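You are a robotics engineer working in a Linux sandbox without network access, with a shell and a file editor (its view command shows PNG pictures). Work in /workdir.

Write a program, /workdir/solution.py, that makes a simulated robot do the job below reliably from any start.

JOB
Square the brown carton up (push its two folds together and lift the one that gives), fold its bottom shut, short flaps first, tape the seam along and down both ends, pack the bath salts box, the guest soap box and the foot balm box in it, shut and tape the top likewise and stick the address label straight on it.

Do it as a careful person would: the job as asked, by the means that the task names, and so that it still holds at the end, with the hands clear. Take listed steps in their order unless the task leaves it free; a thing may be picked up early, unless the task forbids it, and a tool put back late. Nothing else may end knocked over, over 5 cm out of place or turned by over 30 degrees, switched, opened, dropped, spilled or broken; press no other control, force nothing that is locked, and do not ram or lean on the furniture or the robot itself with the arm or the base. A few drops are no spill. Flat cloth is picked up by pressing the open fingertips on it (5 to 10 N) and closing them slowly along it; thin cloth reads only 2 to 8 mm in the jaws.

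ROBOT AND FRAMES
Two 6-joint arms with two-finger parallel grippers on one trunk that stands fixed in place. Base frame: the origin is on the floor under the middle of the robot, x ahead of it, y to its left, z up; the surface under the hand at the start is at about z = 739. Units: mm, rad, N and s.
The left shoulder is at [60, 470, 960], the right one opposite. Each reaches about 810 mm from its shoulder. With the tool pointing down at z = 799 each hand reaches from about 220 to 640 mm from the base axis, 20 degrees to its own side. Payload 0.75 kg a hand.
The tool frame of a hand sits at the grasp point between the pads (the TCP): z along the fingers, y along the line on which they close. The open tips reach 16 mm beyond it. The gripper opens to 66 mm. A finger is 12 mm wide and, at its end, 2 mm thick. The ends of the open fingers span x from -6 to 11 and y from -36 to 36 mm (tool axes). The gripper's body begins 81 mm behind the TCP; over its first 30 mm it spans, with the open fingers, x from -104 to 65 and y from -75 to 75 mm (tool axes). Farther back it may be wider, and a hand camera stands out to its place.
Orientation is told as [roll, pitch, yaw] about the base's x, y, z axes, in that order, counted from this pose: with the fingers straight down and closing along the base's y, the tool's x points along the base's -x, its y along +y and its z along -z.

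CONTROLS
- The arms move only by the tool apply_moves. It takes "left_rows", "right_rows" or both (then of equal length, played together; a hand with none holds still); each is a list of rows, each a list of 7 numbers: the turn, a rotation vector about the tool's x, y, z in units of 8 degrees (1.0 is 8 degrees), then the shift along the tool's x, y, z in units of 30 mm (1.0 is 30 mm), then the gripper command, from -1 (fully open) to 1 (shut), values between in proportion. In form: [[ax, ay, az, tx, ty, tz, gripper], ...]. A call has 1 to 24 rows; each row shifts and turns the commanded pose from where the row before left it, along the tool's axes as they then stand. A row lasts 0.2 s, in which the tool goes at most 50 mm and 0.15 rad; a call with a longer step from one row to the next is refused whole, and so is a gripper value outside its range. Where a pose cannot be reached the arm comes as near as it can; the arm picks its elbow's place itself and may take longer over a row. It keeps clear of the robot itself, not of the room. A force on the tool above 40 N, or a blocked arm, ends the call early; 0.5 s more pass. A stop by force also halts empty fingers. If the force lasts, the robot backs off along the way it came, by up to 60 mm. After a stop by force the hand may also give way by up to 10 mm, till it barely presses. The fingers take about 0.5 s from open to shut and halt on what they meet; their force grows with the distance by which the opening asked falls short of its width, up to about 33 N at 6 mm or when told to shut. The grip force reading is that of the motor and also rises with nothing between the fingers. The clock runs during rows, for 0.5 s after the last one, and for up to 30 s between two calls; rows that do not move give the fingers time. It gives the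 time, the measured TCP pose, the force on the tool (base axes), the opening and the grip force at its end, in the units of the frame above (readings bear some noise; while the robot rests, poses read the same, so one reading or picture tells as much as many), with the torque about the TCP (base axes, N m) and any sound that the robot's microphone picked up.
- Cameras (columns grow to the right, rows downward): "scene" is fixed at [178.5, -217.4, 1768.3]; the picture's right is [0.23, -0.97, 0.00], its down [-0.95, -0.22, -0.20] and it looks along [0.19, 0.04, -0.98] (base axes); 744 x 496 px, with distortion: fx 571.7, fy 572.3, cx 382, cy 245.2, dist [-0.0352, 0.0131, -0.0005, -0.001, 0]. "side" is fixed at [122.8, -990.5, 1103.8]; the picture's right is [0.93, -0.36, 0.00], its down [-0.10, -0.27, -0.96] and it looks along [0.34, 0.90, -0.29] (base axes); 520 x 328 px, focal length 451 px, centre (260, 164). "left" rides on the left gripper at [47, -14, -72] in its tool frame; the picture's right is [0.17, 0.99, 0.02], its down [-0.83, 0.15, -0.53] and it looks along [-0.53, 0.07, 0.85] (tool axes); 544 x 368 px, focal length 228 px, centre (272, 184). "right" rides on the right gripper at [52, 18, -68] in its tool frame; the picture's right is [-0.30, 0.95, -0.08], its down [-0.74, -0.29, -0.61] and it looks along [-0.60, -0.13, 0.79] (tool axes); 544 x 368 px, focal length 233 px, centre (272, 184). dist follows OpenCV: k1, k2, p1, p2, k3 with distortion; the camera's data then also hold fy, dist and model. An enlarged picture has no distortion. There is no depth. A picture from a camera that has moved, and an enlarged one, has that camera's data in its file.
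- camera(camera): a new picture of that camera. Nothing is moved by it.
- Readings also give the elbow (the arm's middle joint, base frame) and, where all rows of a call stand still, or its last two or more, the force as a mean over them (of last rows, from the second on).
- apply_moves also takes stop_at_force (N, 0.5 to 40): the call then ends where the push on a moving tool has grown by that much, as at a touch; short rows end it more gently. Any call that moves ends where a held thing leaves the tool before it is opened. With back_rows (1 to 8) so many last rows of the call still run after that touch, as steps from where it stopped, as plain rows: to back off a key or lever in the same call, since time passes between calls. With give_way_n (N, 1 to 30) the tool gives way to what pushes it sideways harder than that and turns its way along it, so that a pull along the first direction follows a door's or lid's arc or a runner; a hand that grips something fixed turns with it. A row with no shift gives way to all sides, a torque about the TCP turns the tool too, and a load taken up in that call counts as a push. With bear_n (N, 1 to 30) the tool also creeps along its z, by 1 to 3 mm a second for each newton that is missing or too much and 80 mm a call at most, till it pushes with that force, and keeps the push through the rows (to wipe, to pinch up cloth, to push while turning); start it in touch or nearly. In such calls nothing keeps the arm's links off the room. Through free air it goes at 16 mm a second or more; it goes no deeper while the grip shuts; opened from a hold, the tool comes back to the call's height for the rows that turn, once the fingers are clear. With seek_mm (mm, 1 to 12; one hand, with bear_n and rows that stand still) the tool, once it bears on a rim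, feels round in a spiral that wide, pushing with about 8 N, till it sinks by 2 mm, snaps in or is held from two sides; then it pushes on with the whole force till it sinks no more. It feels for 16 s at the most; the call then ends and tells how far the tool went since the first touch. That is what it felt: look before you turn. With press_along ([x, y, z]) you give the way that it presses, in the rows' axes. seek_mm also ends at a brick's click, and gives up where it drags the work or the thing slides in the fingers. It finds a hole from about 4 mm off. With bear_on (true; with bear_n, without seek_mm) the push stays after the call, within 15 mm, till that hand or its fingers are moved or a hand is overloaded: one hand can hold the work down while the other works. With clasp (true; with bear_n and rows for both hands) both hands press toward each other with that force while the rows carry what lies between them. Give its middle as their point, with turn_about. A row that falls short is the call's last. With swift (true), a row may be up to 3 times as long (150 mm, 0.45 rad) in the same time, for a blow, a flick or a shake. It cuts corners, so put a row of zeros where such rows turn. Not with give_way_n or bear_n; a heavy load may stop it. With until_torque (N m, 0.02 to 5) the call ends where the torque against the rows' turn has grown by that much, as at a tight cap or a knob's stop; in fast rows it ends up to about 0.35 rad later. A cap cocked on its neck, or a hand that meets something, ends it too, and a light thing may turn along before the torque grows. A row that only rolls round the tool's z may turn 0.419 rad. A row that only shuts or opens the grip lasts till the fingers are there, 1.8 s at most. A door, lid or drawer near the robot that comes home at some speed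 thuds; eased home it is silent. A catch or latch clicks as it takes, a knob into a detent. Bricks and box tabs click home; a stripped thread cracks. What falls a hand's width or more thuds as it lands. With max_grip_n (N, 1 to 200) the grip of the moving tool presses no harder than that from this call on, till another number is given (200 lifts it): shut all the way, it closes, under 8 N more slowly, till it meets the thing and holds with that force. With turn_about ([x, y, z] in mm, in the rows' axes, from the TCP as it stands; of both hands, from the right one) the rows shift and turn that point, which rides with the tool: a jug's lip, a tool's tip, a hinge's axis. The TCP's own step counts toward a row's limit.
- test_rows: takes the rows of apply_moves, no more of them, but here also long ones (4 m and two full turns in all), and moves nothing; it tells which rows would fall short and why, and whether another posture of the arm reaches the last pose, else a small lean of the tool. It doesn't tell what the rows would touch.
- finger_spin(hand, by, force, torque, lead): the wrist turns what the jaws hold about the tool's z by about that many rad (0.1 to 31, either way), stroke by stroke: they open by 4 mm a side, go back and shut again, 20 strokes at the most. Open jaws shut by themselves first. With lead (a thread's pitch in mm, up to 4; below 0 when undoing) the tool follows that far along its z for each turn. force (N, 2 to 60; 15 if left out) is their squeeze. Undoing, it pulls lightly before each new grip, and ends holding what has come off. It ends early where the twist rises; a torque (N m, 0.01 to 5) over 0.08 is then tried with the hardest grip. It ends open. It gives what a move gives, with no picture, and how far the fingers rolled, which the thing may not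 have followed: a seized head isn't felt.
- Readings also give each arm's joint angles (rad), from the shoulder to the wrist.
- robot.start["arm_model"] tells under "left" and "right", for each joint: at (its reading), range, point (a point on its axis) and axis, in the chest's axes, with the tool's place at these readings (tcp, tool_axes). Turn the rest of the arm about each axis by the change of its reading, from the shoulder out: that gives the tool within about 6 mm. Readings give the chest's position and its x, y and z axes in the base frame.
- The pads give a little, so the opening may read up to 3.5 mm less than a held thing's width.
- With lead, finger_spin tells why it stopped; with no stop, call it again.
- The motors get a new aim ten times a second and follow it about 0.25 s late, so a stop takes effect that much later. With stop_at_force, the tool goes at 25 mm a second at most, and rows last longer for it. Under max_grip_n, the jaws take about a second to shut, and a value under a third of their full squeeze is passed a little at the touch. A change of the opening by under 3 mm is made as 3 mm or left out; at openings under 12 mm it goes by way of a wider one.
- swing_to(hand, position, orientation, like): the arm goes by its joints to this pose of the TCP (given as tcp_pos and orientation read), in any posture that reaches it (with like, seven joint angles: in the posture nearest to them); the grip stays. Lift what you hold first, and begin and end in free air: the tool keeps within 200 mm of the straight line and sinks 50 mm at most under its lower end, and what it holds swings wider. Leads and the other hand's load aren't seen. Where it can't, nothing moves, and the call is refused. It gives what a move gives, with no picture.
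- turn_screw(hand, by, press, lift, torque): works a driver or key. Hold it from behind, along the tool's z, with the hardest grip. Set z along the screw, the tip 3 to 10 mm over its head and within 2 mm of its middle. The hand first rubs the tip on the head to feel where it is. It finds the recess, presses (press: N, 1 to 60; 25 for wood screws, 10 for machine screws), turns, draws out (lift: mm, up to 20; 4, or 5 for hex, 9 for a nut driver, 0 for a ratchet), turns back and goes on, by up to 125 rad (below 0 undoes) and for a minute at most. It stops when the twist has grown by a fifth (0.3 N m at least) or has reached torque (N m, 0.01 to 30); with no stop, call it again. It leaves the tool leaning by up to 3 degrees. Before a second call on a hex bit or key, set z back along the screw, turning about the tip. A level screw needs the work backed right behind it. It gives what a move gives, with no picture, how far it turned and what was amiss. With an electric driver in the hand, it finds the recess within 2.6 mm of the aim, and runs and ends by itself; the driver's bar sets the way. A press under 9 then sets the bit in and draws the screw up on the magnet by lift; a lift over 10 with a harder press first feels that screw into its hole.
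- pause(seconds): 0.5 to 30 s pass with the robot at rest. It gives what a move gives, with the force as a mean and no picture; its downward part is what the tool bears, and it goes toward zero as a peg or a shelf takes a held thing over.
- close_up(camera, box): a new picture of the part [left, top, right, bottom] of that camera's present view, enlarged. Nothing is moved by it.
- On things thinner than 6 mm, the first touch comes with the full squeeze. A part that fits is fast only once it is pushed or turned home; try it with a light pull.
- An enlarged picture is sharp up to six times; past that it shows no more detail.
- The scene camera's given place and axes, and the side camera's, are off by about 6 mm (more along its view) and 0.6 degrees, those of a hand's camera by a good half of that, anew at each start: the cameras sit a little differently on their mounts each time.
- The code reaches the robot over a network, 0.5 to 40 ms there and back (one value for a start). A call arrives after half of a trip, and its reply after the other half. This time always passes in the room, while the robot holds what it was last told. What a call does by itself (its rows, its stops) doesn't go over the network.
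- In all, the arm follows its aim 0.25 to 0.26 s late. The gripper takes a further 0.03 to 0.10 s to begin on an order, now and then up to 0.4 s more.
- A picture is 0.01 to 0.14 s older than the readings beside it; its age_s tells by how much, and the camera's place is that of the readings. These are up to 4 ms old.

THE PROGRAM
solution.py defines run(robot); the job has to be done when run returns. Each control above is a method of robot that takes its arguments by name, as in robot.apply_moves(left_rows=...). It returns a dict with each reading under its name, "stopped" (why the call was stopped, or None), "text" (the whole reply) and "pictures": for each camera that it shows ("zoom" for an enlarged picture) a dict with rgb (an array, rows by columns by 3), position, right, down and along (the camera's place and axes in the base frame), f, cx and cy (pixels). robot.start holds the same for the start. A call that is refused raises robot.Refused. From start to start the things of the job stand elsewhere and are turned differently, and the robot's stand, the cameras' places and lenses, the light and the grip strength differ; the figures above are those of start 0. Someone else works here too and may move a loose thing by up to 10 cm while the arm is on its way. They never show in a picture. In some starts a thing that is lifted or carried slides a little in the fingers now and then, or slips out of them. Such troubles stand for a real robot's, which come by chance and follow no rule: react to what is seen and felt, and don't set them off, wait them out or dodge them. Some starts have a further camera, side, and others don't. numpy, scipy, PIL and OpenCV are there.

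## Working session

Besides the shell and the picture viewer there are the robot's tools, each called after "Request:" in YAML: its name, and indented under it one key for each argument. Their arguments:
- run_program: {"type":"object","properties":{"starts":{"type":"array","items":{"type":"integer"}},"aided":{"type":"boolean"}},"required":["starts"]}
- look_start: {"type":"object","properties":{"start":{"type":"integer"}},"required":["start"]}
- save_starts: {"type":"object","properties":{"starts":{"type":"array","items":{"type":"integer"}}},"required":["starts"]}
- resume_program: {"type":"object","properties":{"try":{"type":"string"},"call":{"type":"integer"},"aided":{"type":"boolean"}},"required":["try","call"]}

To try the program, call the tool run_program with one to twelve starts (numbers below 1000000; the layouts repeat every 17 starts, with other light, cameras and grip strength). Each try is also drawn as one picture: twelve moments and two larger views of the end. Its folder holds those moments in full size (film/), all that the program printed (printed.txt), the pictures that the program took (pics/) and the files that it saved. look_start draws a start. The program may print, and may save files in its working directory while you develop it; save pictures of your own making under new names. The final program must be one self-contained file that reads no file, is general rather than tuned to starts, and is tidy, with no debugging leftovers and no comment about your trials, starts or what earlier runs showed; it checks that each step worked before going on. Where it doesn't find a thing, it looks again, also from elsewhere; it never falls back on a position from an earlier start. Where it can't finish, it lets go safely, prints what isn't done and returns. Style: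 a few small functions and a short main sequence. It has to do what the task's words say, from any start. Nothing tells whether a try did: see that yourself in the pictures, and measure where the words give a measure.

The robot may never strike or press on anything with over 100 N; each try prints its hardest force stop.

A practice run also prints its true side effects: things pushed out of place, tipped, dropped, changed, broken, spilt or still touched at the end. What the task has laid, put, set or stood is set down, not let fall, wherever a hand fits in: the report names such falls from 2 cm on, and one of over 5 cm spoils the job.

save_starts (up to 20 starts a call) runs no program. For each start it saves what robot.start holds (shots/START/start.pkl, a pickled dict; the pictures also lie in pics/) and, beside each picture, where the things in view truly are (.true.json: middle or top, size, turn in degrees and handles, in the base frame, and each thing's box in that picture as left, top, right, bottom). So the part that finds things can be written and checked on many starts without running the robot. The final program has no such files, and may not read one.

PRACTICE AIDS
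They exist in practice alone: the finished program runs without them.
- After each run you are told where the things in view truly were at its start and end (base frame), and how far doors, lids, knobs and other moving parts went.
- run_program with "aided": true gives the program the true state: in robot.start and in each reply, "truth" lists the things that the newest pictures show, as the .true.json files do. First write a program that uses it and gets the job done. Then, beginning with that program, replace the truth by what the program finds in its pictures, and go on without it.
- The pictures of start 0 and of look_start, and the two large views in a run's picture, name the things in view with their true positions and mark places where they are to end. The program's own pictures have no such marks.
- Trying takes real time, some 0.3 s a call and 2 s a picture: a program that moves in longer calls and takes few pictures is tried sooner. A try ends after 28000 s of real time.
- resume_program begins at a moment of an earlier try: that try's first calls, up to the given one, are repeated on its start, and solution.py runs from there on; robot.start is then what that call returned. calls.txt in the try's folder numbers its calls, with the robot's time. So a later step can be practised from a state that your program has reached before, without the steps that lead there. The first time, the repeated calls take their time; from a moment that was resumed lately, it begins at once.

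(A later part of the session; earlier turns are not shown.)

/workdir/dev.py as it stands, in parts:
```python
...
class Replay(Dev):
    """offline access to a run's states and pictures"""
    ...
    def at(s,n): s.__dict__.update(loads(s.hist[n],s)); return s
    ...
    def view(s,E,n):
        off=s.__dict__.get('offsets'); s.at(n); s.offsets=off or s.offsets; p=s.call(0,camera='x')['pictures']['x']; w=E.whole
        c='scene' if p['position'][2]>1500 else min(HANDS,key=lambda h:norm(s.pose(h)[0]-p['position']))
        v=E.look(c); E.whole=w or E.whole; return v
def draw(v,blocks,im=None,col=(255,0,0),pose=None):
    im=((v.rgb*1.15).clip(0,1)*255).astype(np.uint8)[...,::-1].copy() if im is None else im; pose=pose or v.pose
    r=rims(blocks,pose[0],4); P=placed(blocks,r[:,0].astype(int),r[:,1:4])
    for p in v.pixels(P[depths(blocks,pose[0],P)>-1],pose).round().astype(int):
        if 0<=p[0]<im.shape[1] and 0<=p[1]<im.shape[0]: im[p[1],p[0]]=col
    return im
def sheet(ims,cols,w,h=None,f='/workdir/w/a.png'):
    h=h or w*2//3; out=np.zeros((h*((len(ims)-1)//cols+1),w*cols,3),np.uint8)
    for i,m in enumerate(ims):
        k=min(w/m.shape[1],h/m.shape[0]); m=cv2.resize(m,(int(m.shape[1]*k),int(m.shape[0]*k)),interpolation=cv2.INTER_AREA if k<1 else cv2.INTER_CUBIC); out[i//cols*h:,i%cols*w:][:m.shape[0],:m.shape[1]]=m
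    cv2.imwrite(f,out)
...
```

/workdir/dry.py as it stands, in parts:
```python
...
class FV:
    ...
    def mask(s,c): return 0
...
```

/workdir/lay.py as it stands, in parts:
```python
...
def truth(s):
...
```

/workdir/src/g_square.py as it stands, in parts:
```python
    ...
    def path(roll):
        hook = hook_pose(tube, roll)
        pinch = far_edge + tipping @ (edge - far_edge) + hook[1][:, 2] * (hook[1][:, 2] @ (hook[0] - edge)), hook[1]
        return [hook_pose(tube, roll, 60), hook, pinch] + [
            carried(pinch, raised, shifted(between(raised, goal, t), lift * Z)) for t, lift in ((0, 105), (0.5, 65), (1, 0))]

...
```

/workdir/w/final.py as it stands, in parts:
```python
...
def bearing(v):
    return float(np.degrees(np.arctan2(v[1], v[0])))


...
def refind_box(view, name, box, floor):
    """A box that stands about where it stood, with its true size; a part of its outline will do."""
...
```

```bash
cd /workdir && cat src/g_square.py; cat dev.py; cat lg.sh all.sh; cat w/v.py
```

```text
# ---------------------------------------------------------------- squaring the carton up

def flat_frame(cell, flat):
    return np.array([*flat[:2], cell.table]), about_z(flat[2])


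def pin_pose(frame, axes, inward=0, height=0):
    """Left fingertips on the strip by which the lower near flap sticks out from under the upper one."""
    return tips_at(frame[0] + frame[1] @ [-32, inward - 125, height], frame[1] @ axes)


def pin_axes(cell, frame):
    """The room that the left hand has for that at best, and how it then leans."""
    def room(axes):
        pose = pin_pose(frame, axes)
        return min(gap(hand_blocks("left", pose, 0), TRUNK) - 12, *cell.margins("left", [pose], cell.obstacles(*BOXES), 0))

    leans = (turn(X, a) @ turn(Y, -b) @ DOWN for a, b in ((28, 30), (28, 18), (28, 38), (38, 24)))
    return max(((room(axes), axes) for axes in leans), key=lambda r: r[0])


def fold_pose(frame, angle, out=0):
    """Right fingers against the fold that gives, as it rises on its arc."""
    dx, dz, tilt = (np.interp(angle, [0, 45], v) for v in ([-20, 3], [5, -9], [8, 5]))
    place = [LONG / 2 + WIDE * cos(angle) + dx + out, -8, WIDE * sin(angle) + dz]
    return tips_at(frame[0] + frame[1] @ place, frame[1] @ leaning(-X, tilt))


def fingertip(hand, point):
    """Fingertips on a point, as upright as the arm's length allows."""
    return tips_at(point, leaning(outward(hand, point), np.interp(norm((point - SHOULDER[hand])[:2]), [520, 740], [0, 52])))


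def squaring_sweep(cell, flat):
    return [b for corner in (2, 50) for b in lying(*flat[:2], cell.table, flat[2], corner).blocks()]


def squaring_spot(cell):
    """Where the flat carton has to lie for both hands to get at it; where it is, if that will do."""
    fixed = cell.obstacles(*BOXES)

    def margins(flat):
        frame = flat_frame(cell, flat)
        yield cell.on_table(frame[0] + frame[1] @ [-25, -125, 0])
        yield gap([block(*frame, [-110, -127, 0], [260, 127, 14])], fixed) + 10 * (flat is cell.flat)
        yield pin_axes(cell, frame)[0]
        yield from cell.margins("right", [fold_pose(frame, 0, 34), fold_pose(frame, 50)], fixed)
        yield gap([block(*flat_frame(cell, f), [-110, -127, 0], [260, 127, 14]) for f in np.linspace(cell.flat, flat, 7)[1:]], fixed) + 6
        hook = hook_pose(lying(*flat[:2], cell.table, flat[2], 20), 90, 60)
        yield min(gap(hand_blocks("right", hook), fixed) - 8, bearing(outward("right", hook[0])) - flat[2] - 102)

    spots = sorted(map(np.array, itertools.product(range(390, 511, 10), range(-290, -40, 10), range(-130, -54, 5))),
                   key=lambda f: norm((f - cell.flat) * [1, 1, 4]))
    return best([cell.flat] + spots, margins, 10, "open the carton")


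def see_lying(cell, angles, flat):
    """Find the carton again as it lies on its front wall, opened by about one of some angles."""
    view = cell.eyes.around(lying(*flat[:2], cell.table, flat[2], 45).middle, 290)
    mask = view.mask(BROWN)
    x, seen = max((fit(lambda x: [(view, view.pose, lying(*x[:2], cell.table, *x[2:]).blocks(), mask)],
                       [*flat, angle], [30, 30, 8, 20 if angle > 2 else 0.1], (30, 12, 5)) for angle in angles),
                  key=lambda result: result[1][0])
    if seen[0] < 0.5:
        return None
    cell.flat, cell.carton = x[:3], lying(*x[:2], cell.table, *x[2:])
    return cell.carton


def drag(cell, frame, swivel, goal):
    """Turn the flat carton under the right fingertips about the left ones, then draw it along."""
    handle, *pivots = (frame[0] + frame[1] @ p for p in ([105, 10, 12], [-92, -45, 8], [-85, -95, 8], [-60, -105, 8]))
    pivot = best(pivots, lambda p: cell.margins("left", [fingertip("left", p)], cell.obstacles(), 0), 10, "hold the flat carton")
    arc = [fingertip("right", pivot + about_z(a) @ (handle - pivot)) for a in np.linspace(0, swivel, 4)]
    paths = {"left": [fingertip("left", pivot)] * 4, "right": arc} if swivel else {"right": arc}
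    cell.reach(**{h: [shifted(p[0], 40 * Z), *p] for h, p in paths.items()}, height=900, left_width=0, right_width=0)
    cell.arrive(**{h: shifted(p[0], 10 * Z) for h, p in paths.items()}, within=4)
    cell.move(**{h: [cell.leading(h, shifted(pose, 10 * Z)) for pose in p[:1] * 7 + p] for h, p in paths.items()}, speed=70, bear_n=6)
    cell.settle(**{h: p[-1] for h, p in paths.items()}, within=4, pressing=Z)
    cell.shift(left=90 * Z * bool(swivel))
    cell.settle(right=fingertip("right", goal[0] + goal[1] @ [105, 10, 12]), within=3, pressing=Z, tries=9, rest=2, bear_n=6)
    cell.shift(right=70 * Z)


def slide_flat(cell):
    """Make room, and slide the flat carton to where it can be opened."""
    goal = squaring_spot(cell)
    for _ in range(9):
        frames, off = [flat_frame(cell, flat) for flat in np.linspace(cell.flat, goal, 5)], goal - cell.flat
        clear_boxes(cell, squaring_sweep(cell, goal) + hand_blocks("left", pin_pose(frames[-1], pin_axes(cell, frames[-1])[1]))
                    + [block(*f, [-120, -135, 0], [260, 135, 60]) for f in frames] + working_room(cell))
        if norm(off[:2]) < 7 and abs(off[2]) < 3.5:
            return
        share = 22 / max(abs(off[2]), 22)
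        drag(cell, frames[0], share * off[2] * (abs(off[2]) > 3), flat_frame(cell, cell.flat + share * off))
        if see_lying(cell, [2], cell.flat + share * off) is None:
            cell.flat = cell.seek("flat carton", lambda v: find_flat(v, cell.table), frames[-1][0], 380)
        cell.angles("dragged", goal, cell.flat)  # DEV
    raise Failed("the flat carton would not slide")


def pin_ledge(cell, axes):
    """Press on the lower flap's edge; the height at which the fingertips come to rest tells whether they have hit it."""
    inward = 0.5
    for _ in range(8):
        before = cell.flat
        if see_lying(cell, [2], before) is None or norm(cell.flat - before) > 15:
            return False
        frame = flat_frame(cell, cell.flat)
        cell.move([pin_pose(frame, axes, inward, h) for h in (45, 14)], rest=1)
        cell.settle(pin_pose(frame, axes, inward), within=1.2, pressing=Z)
        cell.shift(-23 * Z, speed=30, rest=1)
        height = cell.tips("left")[2] - cell.table
        cell.say("probe", inward, frame[1].T @ (cell.tips("left") - frame[0]), cell.flat)  # DEV
        if 2.2 < height < 6.5:
            return True
        inward += 2.5 if height <= 2.2 else -2
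        cell.shift(45 * Z, speed=60)
    return False


def lift_fold(cell):
    """Hold the carton on its left, push the right fold toward the left one and lift it."""
    for _ in range(4):
        slide_flat(cell)
        frame = flat_frame(cell, cell.flat)
        begin, axes = fold_pose(frame, 0, 34), pin_axes(cell, frame)[1]
        cell.reach([pin_pose(frame, axes, 15, 50), pin_pose(frame, axes)], [shifted(begin, 70 * Z), begin, fold_pose(frame, 55)],
                   height=950, left_width=0, right_width=66)
        if pin_ledge(cell, axes):
            frame = flat_frame(cell, cell.flat)
            cell.arrive(right=shifted(begin, 8 * Z))
            if cell.move(right=[shifted(begin, -6 * Z), begin] + [fold_pose(frame, a) for a in (0, 15, 30, 45, 56)], speed=60, rest=30):
                cell.angles("held"); cell.show()  # DEV
                cell.move(right=[fold_pose(frame, a) for a in (45, 30)], speed=50)
            cell.shift(frame[1] @ [-20, -12, 70], frame[1] @ [40, 0, 70], speed=70)
        cell.park("left")
        if see_lying(cell, [2, 15, 30], cell.flat) is None:
            cell.flat = cell.seek("flat carton", lambda v: find_flat(v, cell.table), frame[0], 380)
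        elif cell.carton.corner > 12:
            return
    raise Failed("the carton would not open")


def hook_pose(tube, roll, out=0):
    """Open fingers that slope down over and under the upper near flap of the lying tube."""
    edge = tube.at(WIDE / 2 * cos(tube.corner) - 25, WIDE / 2 * sin(tube.corner), HALF_HEIGHT[0] + FLAP)
    R = leaning(-tube.axes[:, 2], 45)
    depth = min(60, (WIDE * sin(tube.corner) - 14) / cos(45))
    return tips_at(edge + R @ [-27, 0, depth - out], R @ turn(Z, roll))


def stand_up(cell, goal):
    """Take the tube by its upper near flap and bring it into a pose."""
    tube = cell.carton
    far_edge, tipping = tube.at(0, -WIDE / 2 * sin(tube.corner), -HALF_HEIGHT[0] - FLAP), turn(tube.axes[:, 0], -45)
    edge = tube.at(WIDE / 2 * cos(tube.corner) - 25, WIDE / 2 * sin(tube.corner) + CARD / 2, HALF_HEIGHT[0] + FLAP)
    raised = carried(tube, (far_edge, np.eye(3)), (far_edge, tipping))

    def path(roll):
        hook = hook_pose(tube, roll)
        pinch = far_edge + tipping @ (edge - far_edge) + hook[1][:, 2] * (hook[1][:, 2] @ (hook[0] - edge)), hook[1]
        return [hook_pose(tube, roll, 60), hook, pinch] + [
            carried(pinch, raised, shifted(between(raised, goal, t), lift * Z)) for t, lift in ((0, 105), (0.5, 65), (1, 0))]

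    way = best(map(path, (90, -90)), lambda p: cell.margins("right", p, cell.obstacles()), 20, "stand the carton up")
    cell.reach(right=[shifted(way[0], 80 * Z + 20 * X)] + way, right_width=66)
    cell.arrive(right=way[0])
    cell.move(right=cell.leading("right", way[1]), speed=80)
    cell.angles("hooked"); cell.show("right")  # DEV
    cell.arrive(right=way[2], speed=80)
    cell.jaws(right=0)
    cell.angles("pinched", cell.width("right"))  # DEV
    cell.arrive(right=way[3:], speed=120, within=3)
    cell.carton = goal


def push_square(cell):
    """Push the left fold on toward the right one, past square so that it stays square."""
    tube = cell.carton
    hinge = tube.at(WIDE / 2 * cos(tube.corner) - LONG / 2, WIDE / 2 * sin(tube.corner), 28)

    def push(angle, out=CARD):
        return tips_at(hinge + about_z(tube.yaw + angle) @ [-112, out, 0],
                       leaning(heading(tube.yaw + np.interp(angle, [20, 66, 160], [-10, 5, 30])), 80))

    path = [push(0, 10)] + [push(a) for a in np.linspace(tube.corner, 156, 9)]
    cell.say(best_posture("left", path))  # DEV
    cell.reach([shifted(path[0], -70 * heading(tube.yaw - 10))] + path, left_width=0)
    cell.move(path, speed=90, rest=30)
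    cell.angles("over"); cell.show()  # DEV
    cell.move([push(a) for a in (140, 120, 100, 80)] + [push(80, 60)], speed=70)


def set_down(cell):
    """Stand the squared tube, which hangs by its back flap, at the workplace."""
    goal, (p, R) = standing(cell, *cell.workplace), cell.pose("right")
    axes = about_z(goal.yaw + 180 * (R[:, 1] @ goal.axes[:, 1] < 0)) @ DOWN
    pose = goal.at(-25, (WIDE + CARD) / 2, p[2] - cell.carton.middle[2]), axes
    cell.arrive(right=shifted(pose, 25 * Z), within=4, speed=100)
    cell.move(right=cell.leading("right", shifted(pose, 2 * Z)), speed=50)
    cell.angles("down"); cell.show("right")  # DEV
    cell.jaws(right=66)
    cell.move(right=eased("right", shifted(pose, 70 * Z)))
    cell.carton = goal


def square_up(cell):
    cell.workplace = find_workplace(cell, upright=False)
    lift_fold(cell)
    cell.angles("lifted", cell.flat, cell.carton.corner)  # DEV
    corner = cell.carton.corner
    back = np.array([445, -150, cell.table + 222])
    stand_up(cell, Carton(back - WIDE / 2 * heading(corner - 70), about_z(-70), corner))
    cell.angles("hanging")  # DEV
    push_square(cell)
    cell.park("left")
    set_down(cell)
"""development harness: loads src/*.py into this namespace, logs, saves state for resume"""
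import glob, pickle, time, traceback, os
for f in sorted(glob.glob('/workdir/src/*.py')): exec(compile(open(f).read(),f,'exec'))
np.set_printoptions(precision=1,suppress=True,linewidth=200)
from lib0 import project as proj0
import io
def dumps(d,me):
    class P(pickle.Pickler):
        def persistent_id(_,o): return 'me' if o is me else None
    f=io.BytesIO(); P(f).dump(d); return f.getvalue()
def loads(x,me):
    class U(pickle.Unpickler):
        def persistent_load(_,i): return me
    return U(io.BytesIO(x)).load()
def _vs(v): return {**{k:x for k,x in v.__dict__.items() if k not in('rgb','hue','vivid','bright','hiding')},'shape':v.hue.shape}
def _vl(v,d): v.__dict__.update(d); v.hue=np.broadcast_to(0,d['shape'])
View.__getstate__,View.__setstate__=_vs,_vl
class Dev(Cell):
    def __init__(s,robot,resume=None):
        s.n=0; s.hist={}; s.log=open('log.txt','w'); s.v={}; s.truth={}; s.t0=time.time()
        if resume:
            s.robot=robot
            s.hist={k:v for k,v in pickle.load(open(f'/workdir/runs/{resume[0]}/hist.pkl','rb')).items() if k<=resume[1]}
            s.n=resume[1]; s.rising={h:0 for h in HANDS}; s.__dict__.update(loads(s.hist[s.n],s))
            s.__dict__.setdefault('edges',[(X,176),(-Y,-380)])
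            if 'push' not in s.__dict__: s.push={h:Z*s.__dict__.get('load',{h:0})[h] for h in HANDS}
        else:
            Cell.__init__(s,robot); s.cams={c:{**p,'rgb':p['rgb'][:,:,:0]} for c,p in s.now['pictures'].items()}; s.note(s.now)
    def say(s,*a): print(f'[{s.n}]',*[round(x,1) if isinstance(x,float) else x for x in a],file=s.log,flush=True)
    def note(s,r):
        for t in r.get('truth',[]): s.truth[t['name'].replace('brown carton ','')]={**t,'n':s.n}
    def save(s,disk=False):
        d={k:v for k,v in s.__dict__.items() if k not in('robot','hist','log','t0','say','trace')}; d['now']={k:v for k,v in s.now.items() if k not in('pictures','truth','text')}
        s.hist[s.n]=dumps(d,s)
        if disk: pickle.dump(s.hist,open('hist.pkl','wb'))
    def call(s,name,**kw):
        s.save(); s.n+=1
        r=Arms.call(s,name,**kw); s.note(r)
        if name in('camera','close_up'):
            pic=list(r['pictures'].values())[0]; pickle.dump(pic,open(f'p{s.n:04d}.pkl','wb'))
        if name=='apply_moves':
            extra=[l for l in r['text'].split('\n') if not l.startswith(('left_','right_','chest','t:','right joints allow','left joints allow','stops so far'))]
            if r['stopped'] or extra: s.say('STOP',extra)
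        return r
    def move(s,left=None,right=None,rest=0,**kw):
        f=s.__dict__.pop('trace',None)
        if not f or not s.truth or not getattr(s,'tracing',1): return Arms.move(s,left,right,rest=rest,**kw)
        P=as_paths(left,right); N=max(map(len,P.values()))
        for i in range(N):
            ok=Arms.move(s,**{h:p[min(i,len(p)-1)] for h,p in P.items()},rest=rest*(i==N-1),**kw)
            try: s.angles(*f(i))
            except KeyError: s.angles()
            if not ok: return False
        return True
    def show(s,*hs):
        for h in hs or HANDS:
            p,R=s.pose(h); c=s.aim[h]
            s.say(h[0],'tips',s.tips(h),'e',p-c[0],'F',s.now[h+'_force'],'w',s.width(h))
    def zoom(s,c,P,half):
        pic=s.cams[c]; u,v=proj0(pic,P)[0]; H,W=pic['rgb'].shape[:2]
        d=min(half*pic['f']/((np.array(P)-pic['position'])@pic['along']),W/2); a=d*H/W
        u=np.clip(u,d,W-d); v=np.clip(v,a,H-a)
        r=s.call('close_up',camera=c,box=[int(u-d),int(v-a),int(u+d),int(v+a)])['pictures']['zoom']
        cv2.imwrite(f'z{s.n:04d}.jpg',r['rgb'][...,::-1]); return r
    def snap(s,c):
        r=s.call('camera',camera=c)['pictures'][c]; cv2.imwrite(f'z{s.n:04d}.jpg',r['rgb'][...,::-1]); return r
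    def angles(s,*pre):
        f=s.truth.get('brown carton',{})
        s.say(*pre,' '.join(f"{''.join(w[0] for w in k.split())}={t['now']:.0f}" for k,t in sorted(s.truth.items()) if 'now' in t and t['n']==s.n and abs(t['now'])>=1.5 and not(getattr(s,'quiet',0) and abs(t['now']-90)<3.5)),
              '|',*s.fresh([f.get(k) for k in('centre','yaw','tilt')]) if f.get('n')==s.n else '')
    def fresh(s,v):
        o=getattr(s,'lastc',None); w=np.r_[v[0],v[1],v[2] or 0]
        if o is not None and np.abs(o-w).max()<1.5: return ''
        s.lastc=w; return [w]
def harness(body,resume=None):
    def run(robot):
        b=Dev(robot,resume)
        try: body(b)
        except Exception: b.say(traceback.format_exc()[-900:])
        b.save(True); b.say('END t',b.now['t'],'real',time.time()-b.t0)
    return run
STEPS=[survey,square_up,seal,turn_over,pack,seal,stick_label]
def steps(b,first=0,last=7):
    b.quiet=1; b.tracing=0
    for i in range(max(first,b.n>0),last): STEPS[i](b); b.park(); b.say('== done',i,STEPS[i].__name__,b.workplace if i in(1,3) else '')
def tcarton(b):
    """true frame: centre, ex, n (front->back normal), up (toward bottom flaps), theta"""
    P={k:np.array(b.truth[k]['centre']) for k in('brown carton','back wall','left wall','right wall')}
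    C=sum(P.values())/4; ex=unit(P['right wall']-P['left wall']); w=unit(P['back wall']-P['brown carton'])
    up=unit(np.cross(ex,w)); return C,ex,np.cross(up,ex),up,b.truth['left wall']['now']
def hgap(b,L=None,R=None):
    L=L or b.aim['left']; R=R or b.aim['right']
    return round(gaps(body_blocks('left',L)+finger_blocks(L,33*(1-b.grip['left'])),body_blocks('right',R)+finger_blocks(R,33*(1-b.grip['right']))).min())
class Replay(Dev):
    """offline access to a run's states and pictures"""
    def __init__(s,d):
        s.d=d if '/' in d else '/workdir/runs/'+d; s.hist=pickle.load(open(s.d+'/hist.pkl','rb')); s.pics=sorted(int(f[-8:-4]) for f in glob.glob(s.d+'/p[0-9]*.pkl'))
    def at(s,n): s.__dict__.update(loads(s.hist[n],s)); return s
    def call(s,name,**kw):
        p=pickle.load(open(f'{s.d}/p{s.n:04d}.pkl','rb')); return {'pictures':{kw['camera']:p,'zoom':p}}
    def view(s,E,n):
        off=s.__dict__.get('offsets'); s.at(n); s.offsets=off or s.offsets; p=s.call(0,camera='x')['pictures']['x']; w=E.whole
        c='scene' if p['position'][2]>1500 else min(HANDS,key=lambda h:norm(s.pose(h)[0]-p['position']))
        v=E.look(c); E.whole=w or E.whole; return v
def draw(v,blocks,im=None,col=(255,0,0),pose=None):
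    im=((v.rgb*1.15).clip(0,1)*255).astype(np.uint8)[...,::-1].copy() if im is None else im; pose=pose or v.pose
    r=rims(blocks,pose[0],4); P=placed(blocks,r[:,0].astype(int),r[:,1:4])
    for p in v.pixels(P[depths(blocks,pose[0],P)>-1],pose).round().astype(int):
        if 0<=p[0]<im.shape[1] and 0<=p[1]<im.shape[0]: im[p[1],p[0]]=col
    return im
def sheet(ims,cols,w,h=None,f='/workdir/w/a.png'):
    h=h or w*2//3; out=np.zeros((h*((len(ims)-1)//cols+1),w*cols,3),np.uint8)
    for i,m in enumerate(ims):
        k=min(w/m.shape[1],h/m.shape[0]); m=cv2.resize(m,(int(m.shape[1]*k),int(m.shape[0]*k)),interpolation=cv2.INTER_AREA if k<1 else cv2.INTER_CUBIC); out[i//cols*h:,i%cols*w:][:m.shape[0],:m.shape[1]]=m
    cv2.imwrite(f,out)
def tgun(b):
    t=b.truth['red tape gun']; c=np.array(t['centre']); d=unit(c-t['handles'][0]); y=-b.pose('right')[1][:,1]
    z=unit(np.cross(d,y)); return c,np.column_stack([d,np.cross(z,d),z])@about_z(-10.2)
#!/bin/bash
# lg.sh rundir from to : compact log between call numbers
awk -v a=${2:-0} -v b=${3:-99999} '{if(match($0,/^\[[0-9]+\]/))n=substr($0,2,RLENGTH-2)+0; if(n>=a&&n<=b)print}' /workdir/runs/$1/log.txt | grep -E "${G:-.}" | grep -vE '^ +[~^]+$' | sed "s/ bw=[0-9]*//; s/ rw=[0-9]*//g; s/\([0-9]\)\.[0-9]\?/\1/g; s/  */ /g; s/, / /g; s/\[ /[/g; s/ \]/]/g; s/STOP \['heard: \(.*\)'\]/\1/; s/ | *$//" | cut -c1-${W:-170}
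#!/bin/bash
# logs of the last run number (TAIL lines each)
cd /workdir; r=${1:-$(ls runs | tail -1 | cut -c1-3)}; for d in $(ls -dv runs/${r}_*); do echo "## $d"; grep -E "${G:-.}" $d/log.txt | sed 's/ bw=[0-9]*//; s/ rw=[0-9]*//g; s/\.0\b//g; s/  */ /g; s/, / /g' | cut -c1-${W:-200} | tail -${TAIL:-8}; done
"""usage: v.py rundir n1 n2 ... : show saved pictures (no args: list)"""
import sys; sys.path[:0]=['/workdir']
from dev import *
r=Replay(sys.argv[1]); ns=[int(a) for a in sys.argv[2:]]
if not ns: print(r.pics); sys.exit()
ims=[]
for n in ns:
    n=r.pics[n] if n<0 else n
    im=pickle.load(open(f'{r.d}/p{n:04d}.pkl','rb'))['rgb'][...,::-1].copy(); cv2.putText(im,str(n),(5,25),0,0.9,(0,0,255),2); ims.append(im)
W=int(os.environ.get('W',440)); sheet(ims,min(len(ims),int(os.environ.get('C',3))),W,int(W*max(i.shape[0]/i.shape[1] for i in ims)))
```

```bash
cd /workdir && cat src/h_flaps.py src/i_tape.py
```

```text
# ---------------------------------------------------------------- folding the flaps

FRONT, RIGHT, BACK, LEFT = range(4)


def standing(cell, x, y, yaw, corner=90, flaps=(0,) * 8):
    """The carton on its open lower flaps or, once these are shut, on its bottom."""
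    height = HALF_HEIGHT[0] + (CARD / 2 if flaps[4] else FLAP)
    return Carton(np.array([x, y, cell.table + height]), about_z(yaw), corner, tuple(flaps))


def working_room(cell):
    return [block(*standing(cell, *cell.workplace)[:2], [-240, -105, -130], [170, 105, 130])]


def hinge(carton, side):
    """The frame of an upper flap's hinge: x along it, y inward, z up."""
    middle, R, half = carton.blocks()[3 * side]
    return middle + half[2] * R[:, 2], R


def flap_angle(view, carton, side):
    """The angle at which a flap's fluted edge shows; the old one where it doesn't."""
    (origin, R), old = hinge(carton, side), carton.flaps[side]
    angles, along = np.arange(old - 30, min(old + 30, 100)), np.arange(-60, 61, 2) * (1 if side % 2 else 1.5)
    edge = origin + along[:, None] * R[:, 0] + FLAP * (sin(angles)[:, None] * R[:, 1] + cos(angles)[:, None] * Z)[:, None]
    tone = np.log(sample(view.bright, view.pixels(edge)) + 0.08)
    flutes = np.percentile(np.abs(tone[:, 2:] - tone[:, :-2]), 50, axis=1) * (1 - np.abs(angles - old) / 200)
    return angles[flutes.argmax()] if flutes.max() > 0.07 else old


def find_standing(cell, view, old):
    """The standing carton with the angles of its upper flaps: about as it was, or where the picture is brown."""
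    mask, shut = view.mask(BROWN), old.flaps[FRONT] == old.flaps[BACK] == 90
    bent = [angle != 0 and not shut for angle in old.flaps[:4]]

    def model(x):
        return standing(cell, *x[:4], (*x[4:], *old.flaps[4:]))

    guesses = [(*old.middle[:2], old.yaw, old.corner)]
    for middle, _, _, yaw, _ in patches(view, flat_mask(view), old.middle[2] + 20, 5)[:2]:
        guesses += [(*middle[:2], old.yaw + wrap(yaw - old.yaw, 180) * k, corner) for k in (0, 1) for corner in (90, 60)]
    rated = [(0.45, None)]
    for guess in guesses:
        x = np.array([*guess, *old.flaps[:4]])
        for reaches in (30, 12), (20, 8), (8, 4):
            x, seen = fit(lambda x: [(view, view.pose, model(x).blocks(), mask)], x, [30, 30, 10, 6, *np.where(bent, 6, 0.01 if shut else 1)], reaches, inner=True)
            x[4:] = [flap_angle(view, model(x), side) if bent[side] else 90 * shut for side in range(4)]
        rated.append((seen[0], model(x)))
        if seen[0] > 0.55:
            break
    cell.angles("seen", len(rated) - 1, x, seen * 100, tcarton(cell)[0] if cell.truth else "")  # DEV
    return max(rated, key=lambda r: r[0])[1]


def see_standing(cell, *expected):
    """Find the standing carton again; the angles of some flaps may be expected anew, as (side, angle)."""
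    old = cell.carton._replace(flaps=tuple(dict(expected).get(*flap) for flap in enumerate(cell.carton.flaps)))
    cell.carton = cell.seek("carton", lambda view: find_standing(cell, view, old), old.middle, 260)
    return cell.carton


def pinch_pose(frame, axes, angle, radius=44):
    R = turn(frame[1][:, 0], -angle)
    return eased("right", tips_at(frame[0] + radius * R @ Z, R @ axes))


def on_flap(frame, angle, off=0):
    """The point on a flap's outer face at which a finger pushes it."""
    radius = np.interp(angle, [20, 90, 120], [58, 44, 36])
    return frame[0] + frame[1] @ turn(X, -angle) @ [0, -CARD / 2 - off, radius]


def astride(frame, axes, point, width=66):
    """The upright hand astride a hinge, with the tip of its outer finger on a point."""
    return eased("right", tips_at(point + width / 2 * frame[1][:, 1], axes))


def across(carton, side):
    """The upright right hand with its jaws across a flap."""
    return about_z(carton.yaw + carton.corner * (side % 2)) @ DOWN


def bend_flap(cell, side, angle):
    """Turn a flap in a pinch; it springs back about half way."""
    frame, axes, begin = hinge(cell.carton, side), across(cell.carton, side), cell.carton.flaps[side]
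    arc = [pinch_pose(frame, axes, a) for a in np.linspace(begin, angle, 5)]
    cell.reach(right=[pinch_pose(frame, axes, begin, 100)] + arc, right_width=50, height=1020)
    cell.arrive(right=arc[0])
    cell.jaws(right=0)
    arc = [shifted(pose, -6 * Z) for pose in arc]
    cell.move(right=arc, speed=100, rest=25)
    cell.move(right=arc[3:1:-1], speed=100)
    cell.jaws(right=66)
    cell.move(right=pinch_pose(frame, axes, 0, 110))
    see_standing(cell, (side, (begin + angle) / 2))


def push_short_flaps(cell):
    """Push the short flaps down in turn, while the other hand keeps the light carton from sliding."""
    near, far, axes = hinge(cell.carton, LEFT), hinge(cell.carton, RIGHT), across(cell.carton, RIGHT)
    steps = {side: [(begin, 12)] + [(a, 0) for a in (*np.linspace(begin, 96, 6), 112)]
             for side, begin in enumerate(cell.carton.flaps)}
    left = [eased("left", tips_at(on_flap(near, *step), leaning(near[1][:, 1], 40))) for step in steps[LEFT]]
    right = [astride(far, axes, on_flap(far, *step), 50) for step in steps[RIGHT]]
    cell.reach([eased("left", shifted(left[0], 45 * Z))] + left, [shifted(right[0], 45 * Z)] + right, height=1020, left_width=0, right_width=50)
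    cell.move(left[:2], right[:2], speed=80)
    cell.move(right=right[2:-1], speed=60)
    cell.move(left[2:-1], speed=60)
    cell.move(shifted(left[-1], -15 * Z), right[-1], speed=60, rest=25)
    cell.angles(near[1].T @ (cell.tips("left") - near[0]), far[1].T @ (cell.tips("right") - far[0]) - 25 * Y)  # DEV
    cell.move(left[-2:2:-1] + [eased("left", shifted(left[3], 50 * Z))], right[-2:2:-1] + [shifted(right[3], 50 * Z)], speed=100)
    cell.park("left")
    see_standing(cell, (LEFT, 62), (RIGHT, 62))


def crease(cell, side):
    """Squeeze a short flap toward its wall, so far that it stays level afterwards."""
    frame, axes = hinge(cell.carton, side), across(cell.carton, side)

    def pose(inward, height, width=66):
        return astride(frame, axes, frame[0] + frame[1] @ [0, inward, height], width)

    cell.reach(right=pose(-16, 100), right_width=66, height=1000)
    cell.arrive(right=pose(-16, 40))
    for step in (-15, 15, 66), (-13, -8, 66), (-6, -28, 66), (-2, -28, 44), (-2, -28, 20):
        cell.grip["right"] = 1 - step[2] / 33
        cell.track(right=pose(*step))
    cell.angles(cell.width("right"), frame[1].T @ (cell.tips("right") - frame[0]))  # DEV
    cell.call("pause", seconds=6)
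    cell.grip["right"] = -1
    cell.move(right=[cell.leading("right", pose(-10, h)) for h in (-20, 110)], speed=60)
    see_standing(cell, (side, 92))


def hold_pose(carton, along=-80):
    """The open left hand on both long flaps."""
    return eased("left", tips_at(carton.at(along, 0, HALF_HEIGHT[0] + CARD), leaning(heading(carton.yaw - 32), 48)))


def long_flap_paths(carton, toward, tilt):
    """The hands' paths that push the long flaps down; the left one, whose arm gives sideways, aims ahead."""
    far, near = hinge(carton, BACK), hinge(carton, FRONT)
    left = [eased("left", tips_at(far[0] + far[1] @ [14, *place], leaning(heading(carton.yaw + toward), tilt))) for place in
            ((-24, 105), (-16, 58), (-2, 58), (30, 57), (44, 55), (54, 50), (63, 42), (67, 28), (68, 8), (66, -20))]
    right = [tips_at(near[0] + near[1] @ [46, *place], leaning(near[1][:, 1], np.interp(near[0][2] + place[1], [820, 920], [20, 36]))) for place in
             ((-24, 105), (-16, 58), (-4, 58), (8, 57), (19, 55), (29, 51), (42, 41), (53, 27), (60, 8), (60, -12))]
    return left, right


def fold_long_flaps(cell):
    """Push both long flaps down at once. The left hand ends holding both."""
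    left, right = best((long_flap_paths(cell.carton, toward, tilt) for toward in (-35, -42, -50) for tilt in (62, 54, 46)),
                       lambda paths: [best_posture("left", paths[0] + [hold_pose(cell.carton)])[1]], 6, "fold the long flaps")
    cell.reach(left + [hold_pose(cell.carton)], right, height=1020, left_width=0, right_width=66)
    cell.move(left, right, speed=70)
    cell.call("pause", seconds=8)
    cell.angles("long")  # DEV
    hold = hold_pose(see_standing(cell, (FRONT, 90), (BACK, 90)))
    cell.shift(85 * Z, speed=80)
    cell.grip["left"] = -1
    cell.move([shifted(hold, h * Z) for h in (55, -2)], speed=80)
    cell.bear("left", 14)
    cell.shift(right=80 * Z)
    cell.angles("held", cell.carton.axes.T @ (cell.tips("left") - cell.carton.middle))  # DEV


def fold_short_flaps(cell):
    see_standing(cell)
    for _ in range(3):
        for side in LEFT, RIGHT, LEFT, RIGHT:
            if cell.carton.flaps[side] < 12:
                bend_flap(cell, side, 45)
        if min(cell.carton.flaps[LEFT], cell.carton.flaps[RIGHT]) < 45:
            push_short_flaps(cell)
        for side in LEFT, RIGHT:
            if cell.carton.flaps[side] >= 45:
                crease(cell, side)
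        if min(cell.carton.flaps[LEFT], cell.carton.flaps[RIGHT]) > 75:
            return
    raise Failed("the short flaps would not stay down")


# ---------------------------------------------------------------- taping

ORIGIN = np.zeros(3), np.eye(3)
HANDLE, NOSE, DROOP = np.array([-46, -18, -3]), np.array([154, -51, -29]), 42
END, TOP = LONG / 2 + CARD + 12, HALF_HEIGHT[0] + CARD + 12


def gun_grasp(gun, tilt, twist=0):
    return gun[0] + gun[1] @ HANDLE, gun[1] @ leaning(heading(twist), tilt, 180)


def gun_lift(gun, tilt, twist):
    """The hand's path from above the handle on; the gun turns in a light grip while its nose rests on the table."""
    grasp = gun_grasp(gun, tilt, twist)
    path = [shifted(grasp, -70 * grasp[1][:, 2]), grasp]
    for t, lift in (0.5, 0), (1, 0), (1, 90):
        lean = tilt + t * (min(tilt, 6) - tilt)
        place = gun[0] + gun[1] @ (NOSE + about_y(t * (DROOP - lean)) @ (HANDLE - NOSE)) + lift * Z
        beyond = max(0, norm((place - SHOULDER["right"])[:2]) - 560)
        path.append((place - t * beyond * outward("right", place), gun_grasp(gun, lean, twist)[1]))
    return path


def plan_lift(cell, gun):
    def margins(path):
        yield from cell.margins("right", path, cell.obstacles("gun", "trunk"))
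        yield gap(hand_blocks("right", path[1]), TRUNK) - 18

    return best((gun_lift(gun, tilt, twist) for tilt in (0, 10, 20, 28, 36, -12, -24) for twist in (0, 7, -7, 14, -14)),
                margins, 8, "grasp the tape gun")


def pick_gun(cell):
    for _ in range(4):
        cell.see_gun(cell.gun[0], 260)
        path = plan_lift(cell, cell.gun)
        cell.reach(right=path, right_width=66, height=1000)
        cell.eyes.look("right")  # DEV
        cell.arrive(right=path[1], speed=80)
        cell.jaws(right=0, force=12, rest=5)
        if cell.move(right=path[2:4], speed=80) and cell.jaws(right=0) and cell.move(right=path[4]) and 18 < cell.width("right") < 26:
            cell.gun_hold, cell.solids["gun"], cell.push["right"] = shifted(gun_grasp(ORIGIN, DROOP), [-10, 0, -4]), [], 4.3 * Z
            return
        cell.jaws(right=66)
        cell.move(right=path[4])
        cell.park("right")
    raise Failed("the tape gun could not be picked up")


def put_gun(cell):
    """Lay the gun down, nose first."""
    home = gun_rest(cell)
    slid = home[1] @ (cell.gun_hold[0] - HANDLE) * [0.7, 0.7, 0]
    path = [shifted(pose, slid) for pose in plan_lift(cell, home)[::-1]]
    cell.reach(right=path, height=1080)
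    cell.arrive(right=shifted(path[1], 10 * Z), within=4)
    cell.push["right"] = 0 * Z
    cell.move(right=path[1:4], speed=60)
    cell.jaws(right=66)
    cell.move(right=path[4])
    cell.gun, cell.solids["gun"] = home, gun_blocks(home)


def gun_at(carton, along, height, lean, aside=0):
    """The upright gun with its roller at a place by the seam; the lean is positive with the handle ahead."""
    R = about_z(carton.yaw) @ about_y(-lean) @ np.column_stack([-Z, X, -Y])
    return carton.at(along, aside, height) - R @ ROLLER, R


def holding(cell, gun):
    """The pose of the right hand that brings the gun in it into a pose."""
    return carried(cell.gun_hold, ORIGIN, gun)


def see_held_gun(cell):
    """Measure how the gun sits in the fingers."""
    hand, before = cell.pose("right"), cell.gun_hold

    def hold(x):
        return before[0] + x[:3], turn(x[3:], 1) @ before[1]

    def blocks(x):
        gun = carried(ORIGIN, hold(x), hand)
        return ([block(*gun, [-150, -28, -15], [-28, -7, 15]), block(gun[0] + gun[1] @ ROLLER, gun[1] @ about_z(117), [0, 11, -24], [100, 12, 24])]
                + disc(gun, ROLL, 53, -24, 24, 9) + disc(gun, ROLLER, 12, -24, 24, 4))

    view = cell.eyes.look("scene", np.r_[corners(blocks(np.zeros(6))) + [40, 40, 0], corners(blocks(np.zeros(6))) - [40, 40, 0]])
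    mask = view.mask(AMBER) | view.mask(RED)
    x, seen = max((fit(lambda x: [(view, view.pose, blocks(x), mask)], [0, 0, 0, 0, droop, 0], [5, 1.5, 4, 1, 8, 1], (20, 8, 4))
                   for droop in (0, -8, 8)), key=lambda result: result[1][0])
    cell.gun_hold = hold(x)
    cell.dbg = view, blocks(x), mask  # DEV
    cell.say("hold", cell.gun_hold[0], rotvec(cell.gun_hold[1] @ leaning(X, 0, 180).T), seen * 100)  # DEV
    return seen[0] > 0.5


def roller_path(cell, steps):
    return [holding(cell, gun_at(cell.carton, *step)) for step in steps]


READY = [(END + 22, TOP, -25), (END + 22, 30, -36)]
UP_AND_OVER = [(END - 22, 54, -46), (END - 14, TOP + 4, -46), (END - 15, TOP + 18, -38), (94, TOP + 10, -20), (92, TOP - 15, -12), (40, TOP - 15, 0)]
ALONG = [(-20, TOP - 15, 12), (-70, TOP - 15, 22)]
OVER = [(-108, TOP - 15, 40), (-END + 2, TOP - 12, 56), (-END + 4, 40, 61)]
BACK_ABOVE = [(-END - 25, 14, 40), (-END - 25, TOP + 40, 30), (0, TOP + 50, 0), (90, TOP + 55, -8)]


def steady_pose(carton):
    """The left hand on the far flap, beside the gun's way."""
    return tips_at(carton.at(0, 52, HALF_HEIGHT[0] + CARD), leaning(heading(carton.yaw - 42), 64))


def roll(cell, steps, speed=50):
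    """Run the roller through places by the seam. Tells what was heard."""
    cell.sounds.clear()
    cell.trace = lambda i: [(np.array(steps[i]), cell.carton.axes.T @ (T[0] + T[1] @ ROLLER - cell.carton.middle), cell.carton.axes.T @ rotvec(T[1] @ gun_at(cell.carton, *steps[i])[1].T), "M", 10 * cell.carton.axes[:, 1] @ cell.now["right_moment"]) for T in [tgun(cell)]][0]  # DEV
    cell.move(right=roller_path(cell, steps), speed=speed)
    return cell.sounds


def stick(cell, end, height, lean, overlaps):
    """Press the roller on an end wall, ever harder, till the tape is heard to take."""
    for overlap in overlaps:
        if "rip" in roll(cell, [(end * (END - overlap), height, lean)]):
            return end * (END - overlap - 4 - 2 * end)
    raise Failed("the tape would not stick")


def feel_top(cell):
    """Correct the height of the gun in the fingers while its roller stands on the carton."""
    gun = carried(ORIGIN, cell.gun_hold, cell.pose("right"))
    error = (gun[0] + gun[1] @ ROLLER - cell.carton.at(0, 0, TOP))[2]
    cell.say("felt", error)  # DEV
    cell.gun_hold = shifted(cell.gun_hold, error * gun[1][2])


def tape_seam(cell):
    """Lay a strip up the right end, along the seam and down the left end, where the blade cuts it."""
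    pick_gun(cell)
    cell.reach(right=roller_path(cell, READY + UP_AND_OVER + ALONG + OVER), height=1080)
    steady = steady_pose(see_standing(cell))
    steady = shifted(steady, max(0, stretch("left", steady) - 588) * (cell.carton.axes @ [-1, 0.3, 0]))
    away = shifted(steady, 40 * Z + 130 * heading(cell.carton.yaw + 135))
    see_held_gun(cell)
    roll(cell, [(END + 4, 22, -43)])
    along = stick(cell, 1, 24, -44, range(22, 40, 4))
    roll(cell, [(along, 24, -44), (along, 46, -44)] + UP_AND_OVER)
    cell.bear("left", 0)
    cell.grip["left"] = 1
    cell.move([shifted(cell.aim["left"], 40 * Z), away])
    see_held_gun(cell)
    feel_top(cell)
    roll(cell, ALONG)
    cell.move([shifted(steady, h * Z) for h in (30, -2)], speed=100)
    cell.bear("left", 11)
    roll(cell, OVER)
    along = stick(cell, -1, 44, 61, range(30, 48, 4))
    roll(cell, [(along, 44, 61), (along, 10, 58), (along, 14, 55)])
    cut = any("snap" in roll(cell, [(along, 14, lean)]) for lean in (46, 40, 34))
    roll(cell, BACK_ABOVE[:2])
    cell.bear("left", 0)
    cell.move([shifted(steady, 30 * Z), away])
    cell.park("left")
    roll(cell, BACK_ABOVE[1:], 150)
    put_gun(cell)


def tape_shows(view, carton, places):
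    """For places (along, height) on the tape's way, whether their colour differs from that of the card beside them."""
    rgb = sample(view.rgb, view.pixels(np.array([[carton.at(x, y, z) for y in (-11, -6, 6, 11, -48, -40, 40, 48)] for x, z in places])))
    tint = (rgb[..., 2] + 0.01) / (rgb[..., 0] + 0.01)
    tape_shows.dbg = 100 * (np.median(tint[:, :4], axis=1) - np.median(tint[:, 4:], axis=1))  # DEV
    return np.abs(np.median(tint[:, :4], axis=1) - np.median(tint[:, 4:], axis=1)) > 0.08


def is_taped(cell):
    """Look whether the tape runs along the seam and down both ends."""
    cell.park()
    carton = see_standing(cell)
    shown = [tape_shows(cell.eyes.around(carton.middle, 170), carton, [(x, TOP - 14) for x in range(-100, 101, 10)]).mean()]
    cell.say("tape", tape_shows.dbg.round())  # DEV
    cell.reach(tips_at(carton.at(-200, 0, 70), leaning(heading(carton.yaw - 15), 30)),
               tips_at(carton.at(175, 0, 70), leaning(-carton.axes[:, 0], 35, 180)), left_width=66, right_width=66, height=1000)
    for hand, end in ("left", -1), ("right", 1):
        shown.append(tape_shows(cell.eyes.look(hand), carton, [(end * (END - 12), z) for z in range(36, 17, -3)]).mean())
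        cell.say("tape", tape_shows.dbg.round())  # DEV
    cell.park()
    cell.say("shown", shown)  # DEV
    return True  # DEV
    return min(shown) > 0.8
```

```bash
cd /workdir && for s in 17 19 28; do echo "## $s"; python3 w/v.py 097_start$s; done; W=150 ./lg.sh 097_start17 45 | head -12;  W=150 ./lg.sh 097_start19 45 | head -12
```

```text
## 17
[4, 5, 6, 9, 11, 13, 15, 18, 20, 22, 24, 28, 30, 32, 35, 37, 39, 41, 43, 45, 46, 47, 48, 49, 50, 53, 56, 59, 62, 65, 68, 71, 74, 77, 80, 83]
## 19
[4, 5, 6, 8, 10, 12, 14, 16, 18, 22, 24, 28, 31, 33, 35, 38, 40, 42, 45, 48, 49, 50, 51, 52, 53, 55, 67, 69, 80, 82, 97, 99, 111, 113, 128, 130, 142, 144]
## 28
[4, 5, 6, 8, 10, 12, 14, 17, 19, 21, 24, 28, 30, 32, 35, 37, 39, 41, 43, 46, 47, 48, 49, 50, 51, 54, 83, 98, 113, 129, 137, 141, 156, 177, 186, 195, 204, 216, 227, 233, 240, 243, 255, 256, 264, 290, 291, 293, 294, 296, 316, 317, 319, 332, 333, 336, 350, 351, 354, 357, 360, 363, 366, 369, 372, 375, 378, 381, 384]
[49] == done 0 survey 
[85] oxes(cell squaring_sweep(cell goal) + hand_blocks("left" pin_pose(frames[-1] pin_axes(cell frames[-1])[1]))
 + [block(*f [-120 -135 0] [260 135 60]) for f in frames] + working_room(cell))
 File "/workdir/src/f_boxes.py" line 89 in clear_boxes
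 move_box(cell name spots needed)
 File "/workdir/src/f_boxes.py" line 75 in move_box
 place = pick_box(cell "left" name plan)[1][1]
 File "/workdir/src/f_boxes.py" line 44 in pick_box
 raise Failed(f"the {name} box could not be picked up")
dev.Failed: the guest soap box could not be picked up
[85] END t 192 real 178
[52] == done 0 survey 
[75] STOP ['stopped in row 4 (left hand): the held thing left the tool; the commanded pose is now the measured one']
[92] STOP ['stopped in row 4 (left hand): the held thing left the tool; the commanded pose is now the measured one']
[106] STOP ['stopped in row 4 (left hand): the held thing left the tool; the commanded pose is now the measured one']
[123] STOP ['stopped in row 4 (left hand): the held thing left the tool; the commanded pose is now the measured one']
[137] STOP ['stopped in row 3 (left hand): the held thing left the tool; the commanded pose is now the measured one']
[151] boxes(cell squaring_sweep(cell goal) + hand_blocks("left" pin_pose(frames[-1] pin_axes(cell frames[-1])[1]))
 + [block(*f [-120 -135 0] [260 135 60]) for f in frames] + working_room(cell))
 File "/workdir/src/f_boxes.py" line 89 in clear_boxes
 move_box(cell name spots needed)
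 File "/workdir/src/f_boxes.py" line 75 in move_box
 place = pick_box(cell "left" name plan)[1][1]
```

```bash
cd /workdir && cat > w/b1.py <<'EOF'
import sys; sys.path[:0]=['/workdir']
from dev import *
ims=[]
for d,name,ns in (('097_start17','guest soap',(50,53)),('097_start28','guest soap',(351,354)),('097_start19','foot balm',(67,69)),('097_start19','foot balm',(142,144))):
    r=Replay(d); r.at(ns[1]); E=r.eyes; box=r.solids[name][0]; tb=r.table
    print(d,box[0],bearing(box[1][:,0]),box[2]*2,{k:r.truth[name+' box'].get(k) for k in('centre','size','yaw','tilt','n')})
    for n in ns:
        v=r.view(E,n); im=draw(v,[box])
        if n==ns[1]:
            refind_box.dbg=None
            b=refind_box(v,name,box,tb)
            if refind_box.dbg: print(refind_box.dbg[:2]); im=draw(v,[refind_box.dbg[2]],im,(0,0,255))
        ims.append(im)
    ims.append(cv2.cvtColor(v.mask(BOXES[name][0]).astype(np.uint8)*255,cv2.COLOR_GRAY2BGR))
sheet(ims,3,420)
EOF
python3 w/b1.py
```

```text
097_start17 [284.   -4.3 755.9] 159.07830047607422 [80. 52. 30.] {'centre': [286.0, -2.0, 753.0], 'size': [74.0, 48.0, 28.0], 'yaw': -20.0, 'tilt': 0, 'n': 53}
(array([281.4,  -3.6, 167.7,   1. ]), array([0.3]))
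097_start28 [419.2 238.2 745. ] 161.02122497558594 [80. 52. 30.] {'centre': [421.0, 235.0, 745.0], 'size': [79.0, 51.0, 30.0], 'yaw': -19.0, 'tilt': 0, 'n': 354}
(array([416.8, 240.8, 160.2,   1. ]), array([0.5]))
097_start19 [469.3  29.4 751. ] 101.88790988922119 [75. 40. 36.] {'centre': [472.0, 31.0, 752.0], 'size': [79.0, 42.0, 38.0], 'yaw': -77.0, 'tilt': 0, 'n': 69}
(array([466.7,  29. , 101.8,   1. ]), array([1.]))
097_start19 [470.1  36.7 751. ] 98.08133888244629 [75. 40. 36.] {'centre': [473.0, 39.0, 752.0], 'size': [79.0, 42.0, 38.0], 'yaw': -81.0, 'tilt': 0, 'n': 144}
(array([467.2,  36.9,  98. ,   1. ]), array([1.]))
```

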